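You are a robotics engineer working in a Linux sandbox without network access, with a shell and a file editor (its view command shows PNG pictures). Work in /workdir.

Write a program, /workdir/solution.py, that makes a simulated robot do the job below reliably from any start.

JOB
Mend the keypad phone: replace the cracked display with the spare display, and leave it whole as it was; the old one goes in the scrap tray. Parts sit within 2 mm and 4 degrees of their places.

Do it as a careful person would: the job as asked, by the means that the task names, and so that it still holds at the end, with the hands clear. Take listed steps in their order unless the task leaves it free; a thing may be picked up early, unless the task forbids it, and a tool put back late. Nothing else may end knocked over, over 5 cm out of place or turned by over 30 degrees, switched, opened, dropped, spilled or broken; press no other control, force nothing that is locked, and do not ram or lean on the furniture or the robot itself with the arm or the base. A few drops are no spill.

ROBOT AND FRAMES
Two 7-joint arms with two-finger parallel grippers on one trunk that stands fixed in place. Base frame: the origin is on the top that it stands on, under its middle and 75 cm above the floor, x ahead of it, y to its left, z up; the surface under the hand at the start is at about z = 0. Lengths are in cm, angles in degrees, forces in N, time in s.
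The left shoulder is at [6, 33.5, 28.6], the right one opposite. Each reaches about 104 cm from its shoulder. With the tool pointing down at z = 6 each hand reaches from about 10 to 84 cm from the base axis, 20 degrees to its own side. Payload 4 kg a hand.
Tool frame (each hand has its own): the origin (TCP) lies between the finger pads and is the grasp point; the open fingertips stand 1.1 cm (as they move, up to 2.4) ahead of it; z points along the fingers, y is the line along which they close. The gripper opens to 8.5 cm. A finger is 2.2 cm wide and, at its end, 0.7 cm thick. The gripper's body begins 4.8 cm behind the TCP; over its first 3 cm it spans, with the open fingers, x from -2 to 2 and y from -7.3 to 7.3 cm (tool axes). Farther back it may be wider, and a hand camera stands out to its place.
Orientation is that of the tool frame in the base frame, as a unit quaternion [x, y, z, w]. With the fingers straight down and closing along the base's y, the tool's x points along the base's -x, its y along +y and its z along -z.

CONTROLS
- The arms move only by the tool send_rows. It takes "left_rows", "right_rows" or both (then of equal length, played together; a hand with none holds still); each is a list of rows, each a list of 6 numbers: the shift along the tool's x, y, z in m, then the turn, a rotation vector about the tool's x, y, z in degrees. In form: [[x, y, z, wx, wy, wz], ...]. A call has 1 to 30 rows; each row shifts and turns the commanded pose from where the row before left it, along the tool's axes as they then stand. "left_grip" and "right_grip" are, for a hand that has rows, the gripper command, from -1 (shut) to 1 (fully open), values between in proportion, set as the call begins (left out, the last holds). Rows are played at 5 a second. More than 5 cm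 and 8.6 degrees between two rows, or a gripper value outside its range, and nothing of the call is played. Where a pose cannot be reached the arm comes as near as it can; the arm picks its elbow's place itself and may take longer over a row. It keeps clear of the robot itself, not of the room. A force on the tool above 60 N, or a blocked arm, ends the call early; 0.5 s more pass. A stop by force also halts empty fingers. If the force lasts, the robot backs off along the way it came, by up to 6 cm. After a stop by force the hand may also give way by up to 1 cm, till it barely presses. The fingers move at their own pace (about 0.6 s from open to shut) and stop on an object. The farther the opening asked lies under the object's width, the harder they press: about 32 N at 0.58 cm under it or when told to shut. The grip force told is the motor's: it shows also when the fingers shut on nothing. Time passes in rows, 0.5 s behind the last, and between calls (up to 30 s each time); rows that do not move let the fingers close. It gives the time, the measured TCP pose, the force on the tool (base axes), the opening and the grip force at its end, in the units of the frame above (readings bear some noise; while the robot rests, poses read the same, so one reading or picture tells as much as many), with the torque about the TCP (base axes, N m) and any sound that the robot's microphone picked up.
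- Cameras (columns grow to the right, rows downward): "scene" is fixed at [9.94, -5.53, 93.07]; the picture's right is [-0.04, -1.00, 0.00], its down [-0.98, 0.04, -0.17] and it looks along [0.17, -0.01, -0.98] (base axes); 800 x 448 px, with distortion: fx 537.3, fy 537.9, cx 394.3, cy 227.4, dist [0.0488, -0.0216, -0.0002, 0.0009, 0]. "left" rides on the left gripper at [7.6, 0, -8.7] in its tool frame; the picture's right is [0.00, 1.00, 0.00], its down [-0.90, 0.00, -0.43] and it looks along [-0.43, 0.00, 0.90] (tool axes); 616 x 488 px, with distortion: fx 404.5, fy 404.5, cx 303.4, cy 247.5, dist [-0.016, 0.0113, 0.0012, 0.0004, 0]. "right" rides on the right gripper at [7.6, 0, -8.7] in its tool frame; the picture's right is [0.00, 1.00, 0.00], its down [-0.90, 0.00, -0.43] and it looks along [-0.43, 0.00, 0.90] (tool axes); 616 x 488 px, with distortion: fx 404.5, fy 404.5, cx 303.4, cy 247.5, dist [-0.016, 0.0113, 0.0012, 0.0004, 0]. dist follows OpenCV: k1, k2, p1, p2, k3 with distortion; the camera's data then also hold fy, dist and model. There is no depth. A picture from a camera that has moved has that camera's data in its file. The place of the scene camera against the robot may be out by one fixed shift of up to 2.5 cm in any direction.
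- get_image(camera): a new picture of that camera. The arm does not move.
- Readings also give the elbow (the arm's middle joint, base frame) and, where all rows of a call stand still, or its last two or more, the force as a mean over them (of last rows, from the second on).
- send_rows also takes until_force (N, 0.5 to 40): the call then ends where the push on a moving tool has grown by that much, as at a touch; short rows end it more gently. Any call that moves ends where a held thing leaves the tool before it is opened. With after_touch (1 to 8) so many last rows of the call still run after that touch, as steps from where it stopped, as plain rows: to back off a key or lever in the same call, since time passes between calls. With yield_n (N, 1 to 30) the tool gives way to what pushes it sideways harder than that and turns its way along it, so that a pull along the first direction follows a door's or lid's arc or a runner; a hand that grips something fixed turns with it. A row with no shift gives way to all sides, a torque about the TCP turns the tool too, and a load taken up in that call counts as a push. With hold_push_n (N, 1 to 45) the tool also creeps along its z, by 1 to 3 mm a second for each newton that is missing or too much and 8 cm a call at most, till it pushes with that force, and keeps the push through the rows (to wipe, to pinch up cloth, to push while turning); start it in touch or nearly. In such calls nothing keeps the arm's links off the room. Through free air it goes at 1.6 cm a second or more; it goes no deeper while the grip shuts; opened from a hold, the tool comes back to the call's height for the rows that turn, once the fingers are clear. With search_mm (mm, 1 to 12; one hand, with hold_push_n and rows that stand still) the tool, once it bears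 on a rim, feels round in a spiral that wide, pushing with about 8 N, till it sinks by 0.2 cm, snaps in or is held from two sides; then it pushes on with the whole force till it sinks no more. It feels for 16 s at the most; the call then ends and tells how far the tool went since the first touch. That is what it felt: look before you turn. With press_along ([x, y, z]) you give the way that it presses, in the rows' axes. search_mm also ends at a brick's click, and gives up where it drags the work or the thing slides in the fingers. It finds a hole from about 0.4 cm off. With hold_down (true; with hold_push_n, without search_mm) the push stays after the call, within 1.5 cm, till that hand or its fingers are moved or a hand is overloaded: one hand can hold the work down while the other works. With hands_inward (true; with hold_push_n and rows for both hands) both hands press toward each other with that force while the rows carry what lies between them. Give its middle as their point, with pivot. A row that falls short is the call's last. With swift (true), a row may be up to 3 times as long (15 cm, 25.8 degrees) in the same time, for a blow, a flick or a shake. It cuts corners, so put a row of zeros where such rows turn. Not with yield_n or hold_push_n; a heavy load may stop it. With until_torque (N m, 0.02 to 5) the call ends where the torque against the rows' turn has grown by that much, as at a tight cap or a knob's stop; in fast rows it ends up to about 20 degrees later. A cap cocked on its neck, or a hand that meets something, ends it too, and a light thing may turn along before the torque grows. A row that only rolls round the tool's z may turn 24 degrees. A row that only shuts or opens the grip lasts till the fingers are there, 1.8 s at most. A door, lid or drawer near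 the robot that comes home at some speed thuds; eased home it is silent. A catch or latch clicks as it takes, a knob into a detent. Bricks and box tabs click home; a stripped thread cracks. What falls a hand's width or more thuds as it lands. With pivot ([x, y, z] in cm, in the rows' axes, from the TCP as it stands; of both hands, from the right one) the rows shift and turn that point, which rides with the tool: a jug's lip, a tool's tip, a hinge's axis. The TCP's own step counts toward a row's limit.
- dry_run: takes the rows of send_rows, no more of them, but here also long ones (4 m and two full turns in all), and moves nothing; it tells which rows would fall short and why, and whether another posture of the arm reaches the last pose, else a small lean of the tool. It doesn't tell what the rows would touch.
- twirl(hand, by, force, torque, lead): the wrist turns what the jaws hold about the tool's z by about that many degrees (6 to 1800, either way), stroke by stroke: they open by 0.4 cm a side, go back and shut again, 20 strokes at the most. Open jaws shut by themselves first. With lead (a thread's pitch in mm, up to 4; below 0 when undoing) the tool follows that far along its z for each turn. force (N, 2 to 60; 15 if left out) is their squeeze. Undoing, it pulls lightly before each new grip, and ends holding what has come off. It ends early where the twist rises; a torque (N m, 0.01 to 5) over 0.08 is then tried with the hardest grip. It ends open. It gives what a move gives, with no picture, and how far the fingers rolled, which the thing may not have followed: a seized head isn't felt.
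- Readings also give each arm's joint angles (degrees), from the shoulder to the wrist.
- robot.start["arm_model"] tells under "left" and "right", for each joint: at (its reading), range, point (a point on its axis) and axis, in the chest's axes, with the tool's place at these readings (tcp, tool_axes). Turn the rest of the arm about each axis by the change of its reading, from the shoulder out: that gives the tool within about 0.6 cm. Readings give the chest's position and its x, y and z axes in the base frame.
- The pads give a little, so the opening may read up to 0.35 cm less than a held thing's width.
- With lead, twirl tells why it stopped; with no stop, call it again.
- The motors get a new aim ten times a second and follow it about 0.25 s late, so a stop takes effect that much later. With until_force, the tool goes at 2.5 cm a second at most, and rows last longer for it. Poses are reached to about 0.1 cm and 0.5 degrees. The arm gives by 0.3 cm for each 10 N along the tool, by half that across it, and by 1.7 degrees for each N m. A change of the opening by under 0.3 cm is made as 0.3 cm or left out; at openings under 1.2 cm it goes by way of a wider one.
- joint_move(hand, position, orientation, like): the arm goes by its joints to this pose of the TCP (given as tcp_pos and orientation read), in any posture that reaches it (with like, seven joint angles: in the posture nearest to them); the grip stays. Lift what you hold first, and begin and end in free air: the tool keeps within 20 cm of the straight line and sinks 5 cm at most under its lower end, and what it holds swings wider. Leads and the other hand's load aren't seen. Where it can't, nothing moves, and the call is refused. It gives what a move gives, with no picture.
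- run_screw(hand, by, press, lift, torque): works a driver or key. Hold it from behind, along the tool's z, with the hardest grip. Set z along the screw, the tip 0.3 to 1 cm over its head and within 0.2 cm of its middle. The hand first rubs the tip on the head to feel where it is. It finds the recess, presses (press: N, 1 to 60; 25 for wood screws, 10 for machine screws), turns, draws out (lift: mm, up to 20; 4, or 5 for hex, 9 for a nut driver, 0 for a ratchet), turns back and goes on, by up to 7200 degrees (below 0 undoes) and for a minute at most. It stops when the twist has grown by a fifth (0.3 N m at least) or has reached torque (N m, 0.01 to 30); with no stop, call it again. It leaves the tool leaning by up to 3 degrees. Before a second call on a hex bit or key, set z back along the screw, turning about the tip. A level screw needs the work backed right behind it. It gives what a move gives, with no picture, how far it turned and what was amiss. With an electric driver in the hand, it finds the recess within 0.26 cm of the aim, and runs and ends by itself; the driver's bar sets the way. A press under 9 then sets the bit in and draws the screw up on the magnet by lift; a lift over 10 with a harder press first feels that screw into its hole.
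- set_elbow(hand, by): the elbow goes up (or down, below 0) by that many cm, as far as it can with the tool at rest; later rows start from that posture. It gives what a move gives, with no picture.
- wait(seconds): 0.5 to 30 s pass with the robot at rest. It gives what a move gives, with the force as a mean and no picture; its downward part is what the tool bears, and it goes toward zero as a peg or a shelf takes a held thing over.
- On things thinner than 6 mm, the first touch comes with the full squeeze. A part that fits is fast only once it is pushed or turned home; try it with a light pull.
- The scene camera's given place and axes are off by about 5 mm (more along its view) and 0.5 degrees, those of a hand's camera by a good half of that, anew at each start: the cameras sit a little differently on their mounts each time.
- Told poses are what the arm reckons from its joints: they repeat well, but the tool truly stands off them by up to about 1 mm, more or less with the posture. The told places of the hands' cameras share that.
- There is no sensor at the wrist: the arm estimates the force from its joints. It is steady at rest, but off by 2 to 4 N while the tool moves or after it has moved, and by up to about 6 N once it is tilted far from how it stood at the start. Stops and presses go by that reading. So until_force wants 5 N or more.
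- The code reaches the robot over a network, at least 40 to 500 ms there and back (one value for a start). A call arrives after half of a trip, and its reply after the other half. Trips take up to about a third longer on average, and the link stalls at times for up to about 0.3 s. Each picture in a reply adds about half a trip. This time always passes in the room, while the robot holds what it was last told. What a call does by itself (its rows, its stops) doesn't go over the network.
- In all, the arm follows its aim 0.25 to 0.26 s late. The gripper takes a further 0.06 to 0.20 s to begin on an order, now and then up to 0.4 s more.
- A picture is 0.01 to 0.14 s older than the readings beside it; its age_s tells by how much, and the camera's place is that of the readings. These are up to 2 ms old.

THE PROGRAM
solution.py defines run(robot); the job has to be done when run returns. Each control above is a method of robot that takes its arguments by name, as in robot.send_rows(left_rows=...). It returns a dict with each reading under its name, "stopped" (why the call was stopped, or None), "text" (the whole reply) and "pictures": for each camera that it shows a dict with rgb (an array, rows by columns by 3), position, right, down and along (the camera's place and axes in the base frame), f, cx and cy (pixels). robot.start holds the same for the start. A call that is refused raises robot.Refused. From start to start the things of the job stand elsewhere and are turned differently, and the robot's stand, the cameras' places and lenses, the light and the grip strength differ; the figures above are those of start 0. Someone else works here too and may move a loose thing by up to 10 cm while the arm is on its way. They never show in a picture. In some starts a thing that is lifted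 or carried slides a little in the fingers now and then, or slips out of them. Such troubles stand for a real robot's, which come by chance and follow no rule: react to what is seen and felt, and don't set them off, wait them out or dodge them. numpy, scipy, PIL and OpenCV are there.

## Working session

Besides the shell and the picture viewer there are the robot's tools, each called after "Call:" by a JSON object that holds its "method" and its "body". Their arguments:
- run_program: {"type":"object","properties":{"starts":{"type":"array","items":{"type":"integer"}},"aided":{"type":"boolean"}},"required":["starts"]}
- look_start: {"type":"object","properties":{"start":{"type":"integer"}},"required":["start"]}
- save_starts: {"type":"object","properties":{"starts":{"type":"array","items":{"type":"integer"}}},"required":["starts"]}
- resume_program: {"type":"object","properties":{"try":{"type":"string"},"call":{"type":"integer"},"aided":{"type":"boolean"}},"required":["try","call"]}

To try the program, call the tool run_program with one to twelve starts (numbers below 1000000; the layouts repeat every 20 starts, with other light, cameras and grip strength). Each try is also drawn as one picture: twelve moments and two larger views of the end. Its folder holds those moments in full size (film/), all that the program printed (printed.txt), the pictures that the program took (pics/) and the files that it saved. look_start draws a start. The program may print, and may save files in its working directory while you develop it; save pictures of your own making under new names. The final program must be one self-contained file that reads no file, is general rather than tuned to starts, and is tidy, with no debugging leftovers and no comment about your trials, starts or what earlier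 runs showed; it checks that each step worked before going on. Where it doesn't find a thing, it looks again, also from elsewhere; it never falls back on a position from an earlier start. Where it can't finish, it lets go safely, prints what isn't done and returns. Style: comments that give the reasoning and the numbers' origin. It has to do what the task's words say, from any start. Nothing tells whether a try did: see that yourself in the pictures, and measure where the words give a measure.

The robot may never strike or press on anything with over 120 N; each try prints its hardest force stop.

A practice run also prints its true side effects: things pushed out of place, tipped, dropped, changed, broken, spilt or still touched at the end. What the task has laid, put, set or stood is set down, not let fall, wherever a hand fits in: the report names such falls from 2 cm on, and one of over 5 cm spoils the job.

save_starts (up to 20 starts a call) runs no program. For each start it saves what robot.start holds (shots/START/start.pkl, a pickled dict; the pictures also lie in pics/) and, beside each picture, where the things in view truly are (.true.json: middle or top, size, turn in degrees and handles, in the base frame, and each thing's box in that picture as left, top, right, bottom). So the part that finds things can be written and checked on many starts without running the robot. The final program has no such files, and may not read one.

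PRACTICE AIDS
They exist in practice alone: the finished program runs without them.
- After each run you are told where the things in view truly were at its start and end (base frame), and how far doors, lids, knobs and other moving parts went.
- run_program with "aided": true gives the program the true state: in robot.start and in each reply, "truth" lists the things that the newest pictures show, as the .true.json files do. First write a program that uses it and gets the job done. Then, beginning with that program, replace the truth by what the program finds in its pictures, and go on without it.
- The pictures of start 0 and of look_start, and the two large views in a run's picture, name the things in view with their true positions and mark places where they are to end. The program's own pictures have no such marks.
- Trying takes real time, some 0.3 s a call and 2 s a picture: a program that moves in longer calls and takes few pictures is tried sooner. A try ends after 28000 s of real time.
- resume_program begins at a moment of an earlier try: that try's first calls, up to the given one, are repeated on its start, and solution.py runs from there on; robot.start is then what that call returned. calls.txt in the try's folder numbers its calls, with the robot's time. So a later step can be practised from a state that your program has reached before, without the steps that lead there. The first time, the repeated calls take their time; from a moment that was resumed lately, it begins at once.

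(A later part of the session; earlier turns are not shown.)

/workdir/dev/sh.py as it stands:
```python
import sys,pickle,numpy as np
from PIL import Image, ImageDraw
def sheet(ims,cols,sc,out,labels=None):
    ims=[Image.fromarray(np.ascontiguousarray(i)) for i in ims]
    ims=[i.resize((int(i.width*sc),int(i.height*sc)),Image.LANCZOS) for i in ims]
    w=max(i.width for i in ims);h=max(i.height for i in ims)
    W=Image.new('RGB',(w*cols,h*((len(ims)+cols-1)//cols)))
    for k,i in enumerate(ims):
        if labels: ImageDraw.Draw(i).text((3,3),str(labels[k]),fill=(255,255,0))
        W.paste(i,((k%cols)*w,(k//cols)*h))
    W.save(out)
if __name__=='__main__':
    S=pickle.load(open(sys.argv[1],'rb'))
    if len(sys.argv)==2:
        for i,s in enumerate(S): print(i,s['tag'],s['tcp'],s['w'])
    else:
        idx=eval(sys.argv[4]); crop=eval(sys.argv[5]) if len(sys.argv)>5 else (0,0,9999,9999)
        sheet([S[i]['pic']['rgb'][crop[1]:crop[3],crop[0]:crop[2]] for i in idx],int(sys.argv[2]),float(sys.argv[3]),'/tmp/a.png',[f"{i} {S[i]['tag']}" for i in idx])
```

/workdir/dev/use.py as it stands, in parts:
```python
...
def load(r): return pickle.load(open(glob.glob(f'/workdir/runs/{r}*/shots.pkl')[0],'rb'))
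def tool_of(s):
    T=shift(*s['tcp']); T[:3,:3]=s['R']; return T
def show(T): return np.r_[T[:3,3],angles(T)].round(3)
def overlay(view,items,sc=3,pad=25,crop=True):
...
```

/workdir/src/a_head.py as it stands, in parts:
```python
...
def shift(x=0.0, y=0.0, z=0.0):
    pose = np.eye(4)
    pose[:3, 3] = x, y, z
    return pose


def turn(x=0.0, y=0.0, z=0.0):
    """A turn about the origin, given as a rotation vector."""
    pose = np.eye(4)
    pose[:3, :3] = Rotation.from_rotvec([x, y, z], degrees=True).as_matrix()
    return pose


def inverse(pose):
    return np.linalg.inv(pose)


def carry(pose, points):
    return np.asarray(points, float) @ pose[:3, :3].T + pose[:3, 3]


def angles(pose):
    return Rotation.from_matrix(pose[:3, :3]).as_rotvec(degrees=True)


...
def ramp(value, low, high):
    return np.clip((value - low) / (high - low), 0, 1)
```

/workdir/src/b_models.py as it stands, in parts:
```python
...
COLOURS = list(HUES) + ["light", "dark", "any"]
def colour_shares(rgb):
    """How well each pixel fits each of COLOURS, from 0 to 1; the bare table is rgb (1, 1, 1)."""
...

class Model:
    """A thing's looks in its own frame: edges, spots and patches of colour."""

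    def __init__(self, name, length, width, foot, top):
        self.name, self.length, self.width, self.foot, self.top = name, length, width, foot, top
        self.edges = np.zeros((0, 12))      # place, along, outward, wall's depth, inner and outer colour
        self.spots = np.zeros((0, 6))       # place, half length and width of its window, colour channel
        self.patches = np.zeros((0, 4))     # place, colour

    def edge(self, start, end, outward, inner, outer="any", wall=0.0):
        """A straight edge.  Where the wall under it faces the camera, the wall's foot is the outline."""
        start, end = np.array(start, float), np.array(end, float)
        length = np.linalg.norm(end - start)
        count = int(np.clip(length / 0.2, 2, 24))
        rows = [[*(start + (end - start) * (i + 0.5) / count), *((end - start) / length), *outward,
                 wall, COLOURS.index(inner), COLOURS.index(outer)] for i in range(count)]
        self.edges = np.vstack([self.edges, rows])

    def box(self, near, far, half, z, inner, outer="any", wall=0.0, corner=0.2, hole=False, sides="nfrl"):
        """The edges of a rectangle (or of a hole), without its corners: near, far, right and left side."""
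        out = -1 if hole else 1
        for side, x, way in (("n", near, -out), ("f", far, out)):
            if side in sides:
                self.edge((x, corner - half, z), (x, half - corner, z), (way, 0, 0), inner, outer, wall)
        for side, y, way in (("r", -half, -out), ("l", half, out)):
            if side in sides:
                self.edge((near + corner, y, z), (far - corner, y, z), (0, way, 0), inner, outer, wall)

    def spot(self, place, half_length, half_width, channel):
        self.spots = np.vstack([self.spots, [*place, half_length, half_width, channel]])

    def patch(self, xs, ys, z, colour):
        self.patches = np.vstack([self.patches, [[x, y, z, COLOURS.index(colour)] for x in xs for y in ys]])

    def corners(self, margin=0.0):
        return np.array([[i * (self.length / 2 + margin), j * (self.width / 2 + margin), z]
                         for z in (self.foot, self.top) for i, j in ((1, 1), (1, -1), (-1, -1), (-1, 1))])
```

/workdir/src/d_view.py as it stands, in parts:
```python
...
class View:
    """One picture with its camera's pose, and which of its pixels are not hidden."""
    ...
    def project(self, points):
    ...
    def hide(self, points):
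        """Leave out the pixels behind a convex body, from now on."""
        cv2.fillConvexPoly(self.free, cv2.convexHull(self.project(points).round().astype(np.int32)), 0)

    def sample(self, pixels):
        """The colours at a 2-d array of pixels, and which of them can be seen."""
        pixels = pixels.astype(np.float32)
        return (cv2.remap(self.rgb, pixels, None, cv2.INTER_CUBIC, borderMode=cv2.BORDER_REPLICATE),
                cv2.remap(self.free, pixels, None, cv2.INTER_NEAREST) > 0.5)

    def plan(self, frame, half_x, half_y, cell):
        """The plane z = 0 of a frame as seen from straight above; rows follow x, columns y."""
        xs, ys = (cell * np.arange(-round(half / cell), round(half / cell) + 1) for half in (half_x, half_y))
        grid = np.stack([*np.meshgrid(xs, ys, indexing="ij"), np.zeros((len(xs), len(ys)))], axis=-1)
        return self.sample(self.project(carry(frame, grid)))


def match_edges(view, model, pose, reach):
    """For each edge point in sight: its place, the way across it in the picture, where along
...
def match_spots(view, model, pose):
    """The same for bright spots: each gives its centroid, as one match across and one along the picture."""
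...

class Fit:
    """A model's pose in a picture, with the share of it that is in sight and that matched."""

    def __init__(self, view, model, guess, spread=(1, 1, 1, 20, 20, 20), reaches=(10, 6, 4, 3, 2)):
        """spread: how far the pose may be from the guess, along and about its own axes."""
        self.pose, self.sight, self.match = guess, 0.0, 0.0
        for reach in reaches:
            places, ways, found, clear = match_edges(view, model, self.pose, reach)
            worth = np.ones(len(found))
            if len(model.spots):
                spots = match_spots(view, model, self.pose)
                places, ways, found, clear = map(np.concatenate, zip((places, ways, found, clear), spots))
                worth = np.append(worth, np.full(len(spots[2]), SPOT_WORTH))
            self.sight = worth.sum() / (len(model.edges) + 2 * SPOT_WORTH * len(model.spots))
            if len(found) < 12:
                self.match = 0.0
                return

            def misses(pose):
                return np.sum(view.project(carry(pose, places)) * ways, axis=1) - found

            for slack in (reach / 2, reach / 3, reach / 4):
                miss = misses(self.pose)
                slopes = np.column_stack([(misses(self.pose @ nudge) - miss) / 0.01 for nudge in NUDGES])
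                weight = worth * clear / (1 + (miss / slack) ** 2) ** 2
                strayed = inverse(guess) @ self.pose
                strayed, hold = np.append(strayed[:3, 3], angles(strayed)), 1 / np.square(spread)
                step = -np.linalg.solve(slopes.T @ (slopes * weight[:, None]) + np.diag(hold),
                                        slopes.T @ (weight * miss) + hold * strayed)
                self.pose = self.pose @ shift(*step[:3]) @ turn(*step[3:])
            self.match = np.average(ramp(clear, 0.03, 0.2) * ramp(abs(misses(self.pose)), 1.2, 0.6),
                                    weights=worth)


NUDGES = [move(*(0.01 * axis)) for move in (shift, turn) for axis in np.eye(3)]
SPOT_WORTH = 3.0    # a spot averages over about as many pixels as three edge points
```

```bash
cd /workdir; python3 - <<'E'
import re
s=open('src/b_models.py').read()
s=s[:s.index('class Model:')]+'''class Model:
    """A thing's looks in its own frame (x along it, z = 0 on its top): edges, spots and patches of colour."""

    def __init__(self, length, width, height):
        self.length, self.width, self.height = length, width, height
        self.edges = np.zeros((0, 12))      # place, along, outward, wall's depth, inner and outer colour
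        self.spots = np.zeros((0, 6))       # place, half length and width of its window, colour channel
        self.patches = np.zeros((0, 4))     # place, colour
        self.solids = [(-length / 2, length / 2, -width / 2, width / 2)]    # what hides the things under it

    def edge(self, start, end, outward, inner, outer="any", wall=0.0):
        """A straight edge.  Where the wall under it faces the camera, the wall's foot is the outline."""
        start, end = np.array(start, float), np.array(end, float)
        length = np.linalg.norm(end - start)
        count = int(np.clip(length / 0.2, 2, 24))
        rows = [[*(start + (end - start) * (i + 0.5) / count), *((end - start) / length), *outward,
                 wall, COLOURS.index(inner), COLOURS.index(outer)] for i in range(count)]
        self.edges = np.vstack([self.edges, rows])

    def box(self, near, far, half, z, inner, outer="any", wall=0.0, corner=0.2, hole=False, sides="nfrl"):
        """The near, far, right and left edge of a rectangle or a hole, without its corners."""
        out = -1 if hole else 1
        for side, x, way in (("n", near, -out), ("f", far, out)):
            if side in sides:
                self.edge((x, corner - half, z), (x, half - corner, z), (way, 0, 0), inner, outer, wall)
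        for side, y, way in (("r", -half, -out), ("l", half, out)):
            if side in sides:
                self.edge((near + corner, y, z), (far - corner, y, z), (0, way, 0), inner, outer, wall)

    def spot(self, place, half_length, half_width, channel):
        self.spots = np.vstack([self.spots, [*place, half_length, half_width, channel]])

    def patch(self, xs, ys, colour, z=0.0):
        self.patches = np.vstack([self.patches, [[x, y, z, COLOURS.index(colour)] for x in xs for y in ys]])

    def add(self, other, pose):
        """Take in another model that lies level at a pose in this one's frame."""
        for kind in ("edges", "spots", "patches"):
            rows = getattr(other, kind).copy()
            rows[:, :3] = carry(pose, rows[:, :3])
            setattr(self, kind, np.vstack([getattr(self, kind), rows]))
        return self

    def corners(self):
        return block((-self.length / 2, self.length / 2), (-self.width / 2, self.width / 2), (-self.height, 0))


def block(xs, ys, zs):
    return np.array([[x, y, z] for x in xs for y in ys for z in zs], float)


'''
open('src/b_models.py','w').write(s)
s=open('src/d_view.py').read()
s=s[:s.index('class Fit:')]+'''class Fit:
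    """A model's pose in a picture, with the shares of it that are in sight and that match."""

    NUDGES = [move(*(0.01 * axis)) for move in (shift, turn) for axis in np.eye(3)]
    SPOT_WORTH = 3.0    # a spot averages over about as many pixels as three edge points

    def __init__(self, view, model, guess, spread, reaches=(9, 6, 4, 3, 2)):
        """spread: how far the pose may be from the guess, along and about its own axes."""
        self.pose, self.sight, self.match = guess, 0.0, 0.0
        for reach in reaches:
            places, ways, found, clear = match_edges(view, model, self.pose, reach)
            worth = np.ones(len(found))
            if len(model.spots):
                spots = match_spots(view, model, self.pose)
                places, ways, found, clear = map(np.concatenate, zip((places, ways, found, clear), spots))
                worth = np.append(worth, np.full(len(spots[2]), self.SPOT_WORTH))
            if len(found) < 12:
                return

            def misses(pose):
                return np.sum(view.project(carry(pose, places)) * ways, axis=1) - found

            # Least squares that trust a match the less the farther it misses.
            for slack in (reach / 1.5, reach / 3, reach / 4):
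                miss = misses(self.pose)
                slopes = np.column_stack([(misses(self.pose @ nudge) - miss) / 0.01 for nudge in self.NUDGES])
                weight = worth * clear / (1 + (miss / slack) ** 2) ** 2
                strayed = inverse(guess) @ self.pose
                strayed, hold = np.append(strayed[:3, 3], angles(strayed)), 1 / np.square(spread)
                step = -np.linalg.solve(slopes.T @ (slopes * weight[:, None]) + np.diag(hold),
                                        slopes.T @ (weight * miss) + hold * strayed)
                self.pose = self.pose @ shift(*step[:3]) @ turn(*step[3:])
        self.sight = worth.sum() / (len(model.edges) + 2 * self.SPOT_WORTH * len(model.spots))
        # Lengthwise edges also match a pose that is off lengthwise, so the worse direction counts.
        hit = worth * ramp(clear, 0.03, 0.15) * ramp(abs(misses(self.pose)), 1.5, 0.7)
        ends = view.project(carry(self.pose, [[0, 0, 0], [1, 0, 0]]))
        lengthwise = abs(ways @ (ends[1] - ends[0])) > 0.7 * np.linalg.norm(ends[1] - ends[0])
        self.match = min(hit[group].sum() / (worth[group].sum() + 1) for group in (lengthwise, ~lengthwise))
        if len(model.patches):
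            rgb, seen = view.sample(view.project(carry(self.pose, model.patches[:, :3]))[None])
            shares = colour_shares(rgb)[model.patches[:, 3].astype(int), 0, np.arange(len(model.patches))]
            self.match *= ramp((shares[seen[0]].sum() + 0.5) / (seen.sum() + 1), 0.1, 0.5)


def scan(view, model, guess, radius, swing, count):
    """The likeliest poses in the plane of a guess, within a radius and a swing in yaw of it."""
    size = np.hypot(model.length, model.width) / 2
    cell = max(0.1, radius / 150, size / 60)
    margin, span = int(1.3 * size / cell) + 3, int(radius / cell)
    half = (margin + span) * cell
    rgb, seen = view.plan(guess, half, half, cell / 2)
    rgb, seen = cv2.GaussianBlur(rgb, (0, 0), 0.9)[::2, ::2], seen[::2, ::2]
    shares = colour_shares(rgb)
    slope_x, slope_y = np.gradient(rgb, axis=(0, 1)) / (rgb.mean(axis=2, keepdims=True) + 0.2)
    layers = {}

    def layer(inner, outer=None, way=None):
        """How well each cell shows a colour, or an edge that faces one of 16 ways.  Hidden cells count a little."""
        if (inner, outer, way) not in layers:
            score = shares[inner]
            if way is not None:
                x, y = np.cos(way * np.pi / 8), np.sin(way * np.pi / 8)
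                contrast = np.maximum(np.linalg.norm(x * slope_x + y * slope_y, axis=2)
                                      - 0.7 * np.linalg.norm(y * slope_x - x * slope_y, axis=2), 0)
                beyond = 1 - 0.6 * score if COLOURS[outer] == "any" else shares[outer]
                aside = np.round([1.3 * x, 1.3 * y]).astype(int)
                score = (contrast / (contrast + 0.05) * (0.15 + 0.85 * np.roll(score, aside, (0, 1)))
                         * (0.15 + 0.85 * np.roll(beyond, -aside, (0, 1))))
                score = cv2.blur(cv2.dilate(score.astype(np.float32), np.ones((3, 3))), (3, 3))
            layers[inner, outer, way] = np.where(seen, score, 0.25).astype(np.float32)
        return layers[inner, outer, way]

    edges, patches = model.edges[::2], model.patches
    eye = carry(inverse(guess), view.camera[:3, 3])
    stride = np.degrees(2 * cell / size)
    best, best_yaw = np.zeros((2, 2 * span + 1, 2 * span + 1), np.float32)
    for yaw in stride * np.arange(-int(swing / stride), int(swing / stride) + 1):
        places = carry(turn(z=yaw), np.vstack([edges[:, :3], patches[:, :3]]))
        places += (eye - places) * (places[:, 2:] / (places[:, 2:] - eye[2]))    # as seen on the plane
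        cells = np.clip(np.round(places[:, :2] / cell).astype(int) + margin, 0, 2 * margin)
        ways = np.round((np.arctan2(edges[:, 7], edges[:, 6]) + np.radians(yaw)) * 8 / np.pi).astype(int) % 16
        keys = [*zip(*edges[:, 10:].astype(int).T, ways), *zip(patches[:, 3].astype(int))]
        total = np.zeros_like(best)
        for (row, column), key in zip(cells, keys):
            total += layer(*key)[row:row + len(best), column:column + len(best)]
        best_yaw[total > best] = yaw
        best = np.maximum(best, total)
    poses = []
    while len(poses) < count and best.max() > 0:
        row, column = np.unravel_index(best.argmax(), best.shape)
        poses.append(guess @ shift((row - span) * cell, (column - span) * cell) @ turn(z=best_yaw[row, column]))
        cv2.circle(best, (int(column), int(row)), int(0.3 * size / cell), 0, -1)
    return poses


GOOD_MATCH = 0.62   # a right pose matches 0.75 to 1, a wrong one about 0.5 or less
LEVEL = (1, 1, 0.3, 0.5, 0.5, 10)       # spreads for a thing that lies flat at about the guessed height
LOOSE = (1, 1, 1, 15, 15, 10)           # and for one that may lie anyhow


def find(view, model, guess, radius, swing, spread=LOOSE, sight=0.45, accept=None):
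    """The model's pose near a guess, or None."""
    def fitted(seeds):
        fits = [Fit(view, model, seed, spread) for seed in seeds]
        fits = [fit for fit in fits if fit.sight > sight and (accept is None or accept(view, fit.pose))]
        return sorted(fits, key=lambda fit: -fit.match)

    fits = fitted(scan(view, model, guess, radius, swing, 1 if radius < 1 else 4))
    if spread is LOOSE and fits and 0.1 < fits[0].match < 0.8:
        # A thing that leans, or lies higher or lower than guessed, looks stretched in the guess's plane.
        centre, distance = fits[0].pose, np.linalg.norm(fits[0].pose[:3, 3] - view.camera[:3, 3])
        sightline = (view.camera[:3, 3] - centre[:3, 3]) / distance
        planes = [centre @ turn(*lean) for lean in ((0, 0), (0, 14), (0, -14), (14, 0), (-14, 0))]
        planes += [shift(*(sightline * step)) @ centre for step in (-1, 1)]
        fits = sorted(fits + fitted(scan(view, model, plane, 0.9, 10, 1)[0] for plane in planes),
                      key=lambda fit: -fit.match)
    note("   find", [(round(f.match, 2), round(f.sight, 2)) for f in fits[:3]], view=view, model=model, fits=fits)  #D
    return fits[0].pose if fits and fits[0].match > GOOD_MATCH else None


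'''
open('src/d_view.py','w').write(s)
E
cat > src/c_things.py <<'E'
# The figures below were measured on hand camera pictures of each part from several sides.  A
# part's x points from the keypad end of the phone (near) to its display end (far).

def draw_cover():
    cover = Model(11.6, 5.0, 0.8)
    cover.box(-5.80, 5.80, 2.484, -0.07, "red", wall=0.8, corner=0.8)
    cover.box(-4.948, -0.327, 1.939, 0.0, "red", hole=True)             # window for the keys
    cover.box(0.791, 4.808, 1.959, 0.0, "red", wall=0.17, hole=True)    # window with the glass
    cover.patch((-5.35, 0.0, 0.5, 5.1), (-1.5, -0.9, 0.9, 1.5), "red")
    cover.patch((-4, -2, 2, 4), (-2.2, 2.2), "red")
    cover.solids = [(-5.8, -4.9, -2.5, 2.5), (-0.3, 0.8, -2.5, 2.5), (4.8, 5.8, -2.5, 2.5),
                    (-5.8, 5.8, -2.5, -2.0), (-5.8, 5.8, 2.0, 2.5)]
    return cover


def draw_keypad():
    keypad = Model(5.3, 4.2, 0.72)
    signs = [[(-1.848, -1.275), (-1.847, 0.009), (-1.744, 1.292)],      # centroid of each key's white sign
             [(-0.917, -1.278), (-0.922, 0.008), (-0.869, 1.286)],
             [(0.001, -1.269), (0.012, 0.005), (-0.005, 1.274)],
             [(0.928, -1.291), (0.922, 0.001), (0.901, 1.290)],
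             [(1.884, -1.270), (1.860, 0.025), (1.882, 1.285)]]
    for row in range(-2, 3):
        for column in range(-1, 2):
            x, y = 0.9 * row, 1.3 * column
            colour = ("red", "dark", "green")[column + 1] if row == 2 else "dark"
            keypad.spot((*signs[row + 2][column + 1], 0.0), 0.33, 0.42, 2)
            keypad.patch([x], [y - 0.42, y + 0.42], colour)
            if abs(row) == 2:
                end = 2.267 * row / 2
                keypad.edge((end, y - 0.42, -0.06), (end, y + 0.42, -0.06), (row / 2, 0, 0), colour, "light", 0.21)
            if column:
                side = 1.875 * column
                keypad.edge((x - 0.22, side, -0.06), (x + 0.22, side, -0.06), (0, column, 0), colour, "light", 0.21)
    for colour, y in (("red", -1.3), ("green", 1.3)):                   # these tell which way round it lies
        keypad.patch((1.6, 2.1), (y - 0.42, y + 0.42), colour)
    return keypad


def draw_bezel():
    bezel = Model(5.05, 4.3, 0.44)
    bezel.box(-2.524, 2.524, 2.173, 0.0, "light", sides="frl")          # its bright walls mirror what is near
    bezel.box(-1.742, 1.984, 1.589, 0.0, "light", hole=True)
    bezel.edge((-3.03, -0.95, -0.4), (-3.03, 0.95, -0.4), (-1, 0, 0), "light")      # the tongue
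    bezel.patch((-2.8, -2.3, -1.95, 2.25), (-0.8, 0, 0.8), "light")
    bezel.patch((-1.5, 0, 1.5), (-1.88, 1.88), "light")
    bezel.solids = [(-3.05, 2.55, -2.2, 2.2)]
    return bezel


def draw_display():
    """Its outline is left out: in the phone the seat's white rim runs right beside it."""
    display = Model(4.4, 3.6, 0.39)
    display.box(-1.784, 2.080, 1.638, 0.0, "dark", "light")             # the screen
    display.box(-2.137, -1.889, 0.9, 0.0, "orange", "light", corner=0.1, sides="nf")    # the tab
    display.patch((-1.2, 0, 1.5), (-1.1, 0.3, 1.1), "dark")
    display.patch([-2.01], (-0.6, -0.3, 0, 0.3, 0.6), "orange")
    display.patch([-2.0], (-1.5, -1.2, 1.2, 1.5), "light")
    return display


def draw_board(pads):
    """The phone's green board; its frame is the phone's.  Without pads: only what shows beside a keypad."""
    board = Model(11.9, 5.0, 0.95)
    board.box(-5.591, 5.591, 2.25, -0.107, "green", "dark", corner=0.4, sides="n")
    board.box(-5.346, 5.346, 2.2, 0.066, "light", "green", wall=0.066, corner=0.3, sides="n")
    if pads:
        board.box(-5.263, -0.4, 2.129, 0.066, "light", "green", wall=0.066, corner=0.3, hole=True, sides="nrl")
        for x in -2.822 + 0.9 * np.arange(-2, 3):
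            for y in (-1.3, 0, 1.3):
                board.spot((x, y, 0.0), 0.42, 0.42, 0)
                board.patch([x], [y], "yellow")
            board.patch([x], (-0.65, 0.65), "green")
    return board


def draw_mat():
    mat = Model(20.0, 18.0, 0.3)
    mat.box(-10, 10, 9, 0.0, "orange", wall=0.2, corner=1.0)
    for x in RIBS:                                                      # these tell which way round it lies
        mat.box(x - 0.4, x + 0.4, 8, RIB_HEIGHT, "orange", "orange", corner=0.5, sides="nf")
    mat.patch((-9, -2, 9), (-8, -4, 0, 4, 8), "orange")
    return mat


def draw_tray():
    tray = Model(11.0, 10.0, 2.2)
    tray.box(-5.5, 5.5, 5.0, 0.0, "yellow", wall=2.1, corner=1.0)
    tray.patch((-3.5, 0, 3.5), (-3, 0, 3), "yellow", z=-1.8)
    return tray


def draw_fingers():
    """The outline of the fully open pads in the tool frame: 2.2 wide, tips 1.1 ahead of the TCP."""
    fingers = Model(2.2, 8.5, 3.73)
    for side in (-1, 1):
        y = 4.25 * side
        fingers.edge((0.6, y, 1.1), (-0.6, y, 1.1), (0, 0, 1), "dark")
        fingers.edge((-1.1, y, 0.5), (-1.1, y, -2.5), (-1, 0, 0), "dark")
        fingers.edge((0.951, y + 0.05 * side, 0.951), (0.951, y + 0.66 * side, 0.951), (1, 0, 1), "dark")
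        fingers.edge((-1.1, y + 0.03 * side, -2.632), (-1.1, y + 0.3 * side, -2.632), (-1, 0, -1), "dark")
    return fingers


RIBS, RIB_HEIGHT = (0.5, 3.2, 5.9), 0.75
COVER, KEYPAD, BEZEL, DISPLAY = draw_cover(), draw_keypad(), draw_bezel(), draw_display()
MAT, TRAY, FINGERS = draw_mat(), draw_tray(), draw_fingers()


E
cat >> dev/use.py <<'E'
LASTF=[]
def note(*a,**k):
    if 'fits' in k: LASTF[:]=k['fits']
def hide_fingers(v,T,w):
    tip=float(np.interp(w,[0,2,3.6,4.2,5,6,7,8.5],[2.44,2.44,2.32,2.25,2.11,1.92,1.66,1.1])); h=w/2
    for sd in (-1,1):
        v.hide(carry(T,block((-1.15,1.15),(sd*(h-.03),sd*(h+.8)),(tip+.03,tip-3.8))))
        v.hide(carry(T,np.vstack([block((-1.0,1.0),(sd*(h+.3),sd*(h+1.7)),[tip-1]),block((-1.9,1.9),(sd*(h+.3),sd*(h+4)),[tip-6])])))
E
cat > dev/f8.py <<'E'
exec(open('/workdir/dev/use.py').read())
import time
S=load('012'); Z=load('009')
def V(s,SS):
    v0=View(SS[0]['pic']); T0=tool_of(SS[0]); f=Fit(v0,FINGERS,T0,(.4,.4,.4,.1,.1,.1),(24,16,10,6,4,3,2))
    v=View(s['pic'],tool_of(s)@inverse(f.pose)@v0.camera); hide_fingers(v,tool_of(s),s['w']); return v
ims=[]
for SS,i,m,g,r,sw,sp in [(S,0,COVER,(28,0,2.6),25,180,LOOSE),(S,0,MAT,(28,0,.3),25,180,LEVEL),(S,0,TRAY,(28,0,2.2),25,90,LEVEL),(Z,0,MAT,(28,0,.3),25,180,LEVEL),(Z,0,DISPLAY,(28,10,1.5),8,180,LOOSE),(S,84,KEYPAD,(28,0,1.5),25,180,LOOSE),
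   (S,33,KEYPAD,(30,15,1),6,180,LOOSE),(S,53,BEZEL,(40,15,1),6,180,LOOSE),(S,13,COVER,(38,20,4),2,10,LOOSE),(S,32,KEYPAD,(30,17,4),2,10,LOOSE),(S,51,BEZEL,(42,13,4),2,10,LOOSE),(S,74,DISPLAY,(31.5,-5,2.5),2,10,LOOSE),(Z,12,COVER,(Z[12]['tcp'][0],Z[12]['tcp'][1],1.5),6,180,LOOSE),(S,77,TRAY,(23,-17,2.2),10,90,LEVEL),(S,76,TRAY,(23,-17,2.2),10,90,LEVEL),(S,13,MAT,(38,15,.3),10,180,LEVEL)]:
    v=V(SS[i],SS); t=time.time(); p=find(v,m,shift(*g),r,sw,sp,sight=.25)
    print(i,None if p is None else show(p),[(round(f.match,2),round(f.sight,2)) for f in LASTF[:4]],round(time.time()-t,1))
    ims.append(overlay(v,[(m,LASTF[0].pose)] if LASTF else [],1,crop=False))
sheet(ims,4,.78,'/tmp/a.png')
E
python3 dev/f8.py
```

```text
0 [28.815 -5.179  2.616 -0.276  0.107 -0.043] [(np.float64(0.95), np.float64(1.0)), (np.float64(0.52), np.float64(1.0)), (np.float64(0.51), np.float64(1.0)), (np.float64(0.43), np.float64(0.73))] 3.0
0 [36.6   15.028  0.122 -0.009  0.064 21.044] [(np.float64(0.97), np.float64(0.38)), (np.float64(0.81), np.float64(0.25)), (np.float64(0.36), np.float64(0.5)), (np.float64(0.08), np.float64(0.47))] 1.3
0 None [(np.float64(0.56), np.float64(0.75)), (np.float64(0.52), np.float64(1.0)), (np.float64(0.36), np.float64(1.0)), (np.float64(0.2), np.float64(0.94))] 1.6
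0 [31.519 16.315  0.299  0.443  0.184  4.45 ] [(np.float64(0.97), np.float64(0.44)), (np.float64(0.25), np.float64(0.37)), (np.float64(0.21), np.float64(0.26)), (np.float64(0.1), np.float64(0.6))] 1.2
0 [26.359 11.431  1.516 -1.721 -0.42   4.378] [(np.float64(0.81), np.float64(1.0)), (np.float64(0.65), np.float64(1.0)), (np.float64(0.61), np.float64(1.0)), (np.float64(0.61), np.float64(1.0))] 0.4
84 [ 29.742  16.905   1.582  -0.47  -14.506  -0.405] [(np.float64(0.89), np.float64(0.76)), (np.float64(0.54), np.float64(1.0)), (np.float64(0.39), np.float64(1.0)), (np.float64(0.37), np.float64(0.61))] 1.5
33 None [(np.float64(0.44), np.float64(0.28)), (np.float64(0.44), np.float64(0.27)), (np.float64(0.44), np.float64(0.27)), (np.float64(0.44), np.float64(0.27))] 0.8
53 [41.688 12.915  1.396 -0.269 -0.043  0.039] [(np.float64(0.98), np.float64(1.0)), (np.float64(0.3), np.float64(1.0)), (np.float64(0.14), np.float64(1.0)), (np.float64(0.08), np.float64(1.0))] 0.3
13 [38.348 20.614  4.158 -0.29  -0.515 -0.238] [(np.float64(0.9), np.float64(0.93)), (np.float64(0.1), np.float64(0.8)), (np.float64(0.06), np.float64(0.78)), (np.float64(0.05), np.float64(0.94))] 0.2
32 [30.186 17.081  3.911 -1.171 -3.27   0.187] [(np.float64(0.75), np.float64(0.9)), (np.float64(0.71), np.float64(0.9)), (np.float64(0.71), np.float64(0.9)), (np.float64(0.71), np.float64(0.9))] 0.5
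51 [41.752 12.992  3.882 -0.302  0.203  0.007] [(np.float64(0.98), np.float64(0.77)), (np.float64(0.45), np.float64(0.8)), (np.float64(0.25), np.float64(0.79)), (np.float64(0.13), np.float64(0.75))] 0.1
74 [31.593 -5.005  2.258  0.076 -0.31   0.016] [(np.float64(0.86), np.float64(0.67)), (np.float64(0.65), np.float64(0.79)), (np.float64(0.32), np.float64(0.72)), (np.float64(0.2), np.float64(0.81))] 0.1
12 None [(np.float64(0.0), np.float64(0.54)), (np.float64(0.0), np.float64(0.54)), (np.float64(0.0), np.float64(0.59)), (np.float64(0.0), np.float64(0.63))] 0.5
77 [ 23.143 -17.089   1.998  -0.037   0.309   2.664] [(np.float64(0.76), np.float64(1.0)), (np.float64(0.32), np.float64(1.0)), (np.float64(0.18), np.float64(1.0)), (np.float64(0.13), np.float64(1.0))] 0.4
76 [ 23.206 -17.073   2.012  -0.024   0.581   2.736] [(np.float64(0.83), np.float64(0.71)), (np.float64(0.46), np.float64(0.6)), (np.float64(0.27), np.float64(0.69)), (np.float64(0.12), np.float64(0.69))] 0.4
13 None [(np.float64(0.53), np.float64(0.54)), (np.float64(0.49), np.float64(0.6)), (np.float64(0.33), np.float64(0.58)), (np.float64(0.32), np.float64(0.62))] 0.5
```

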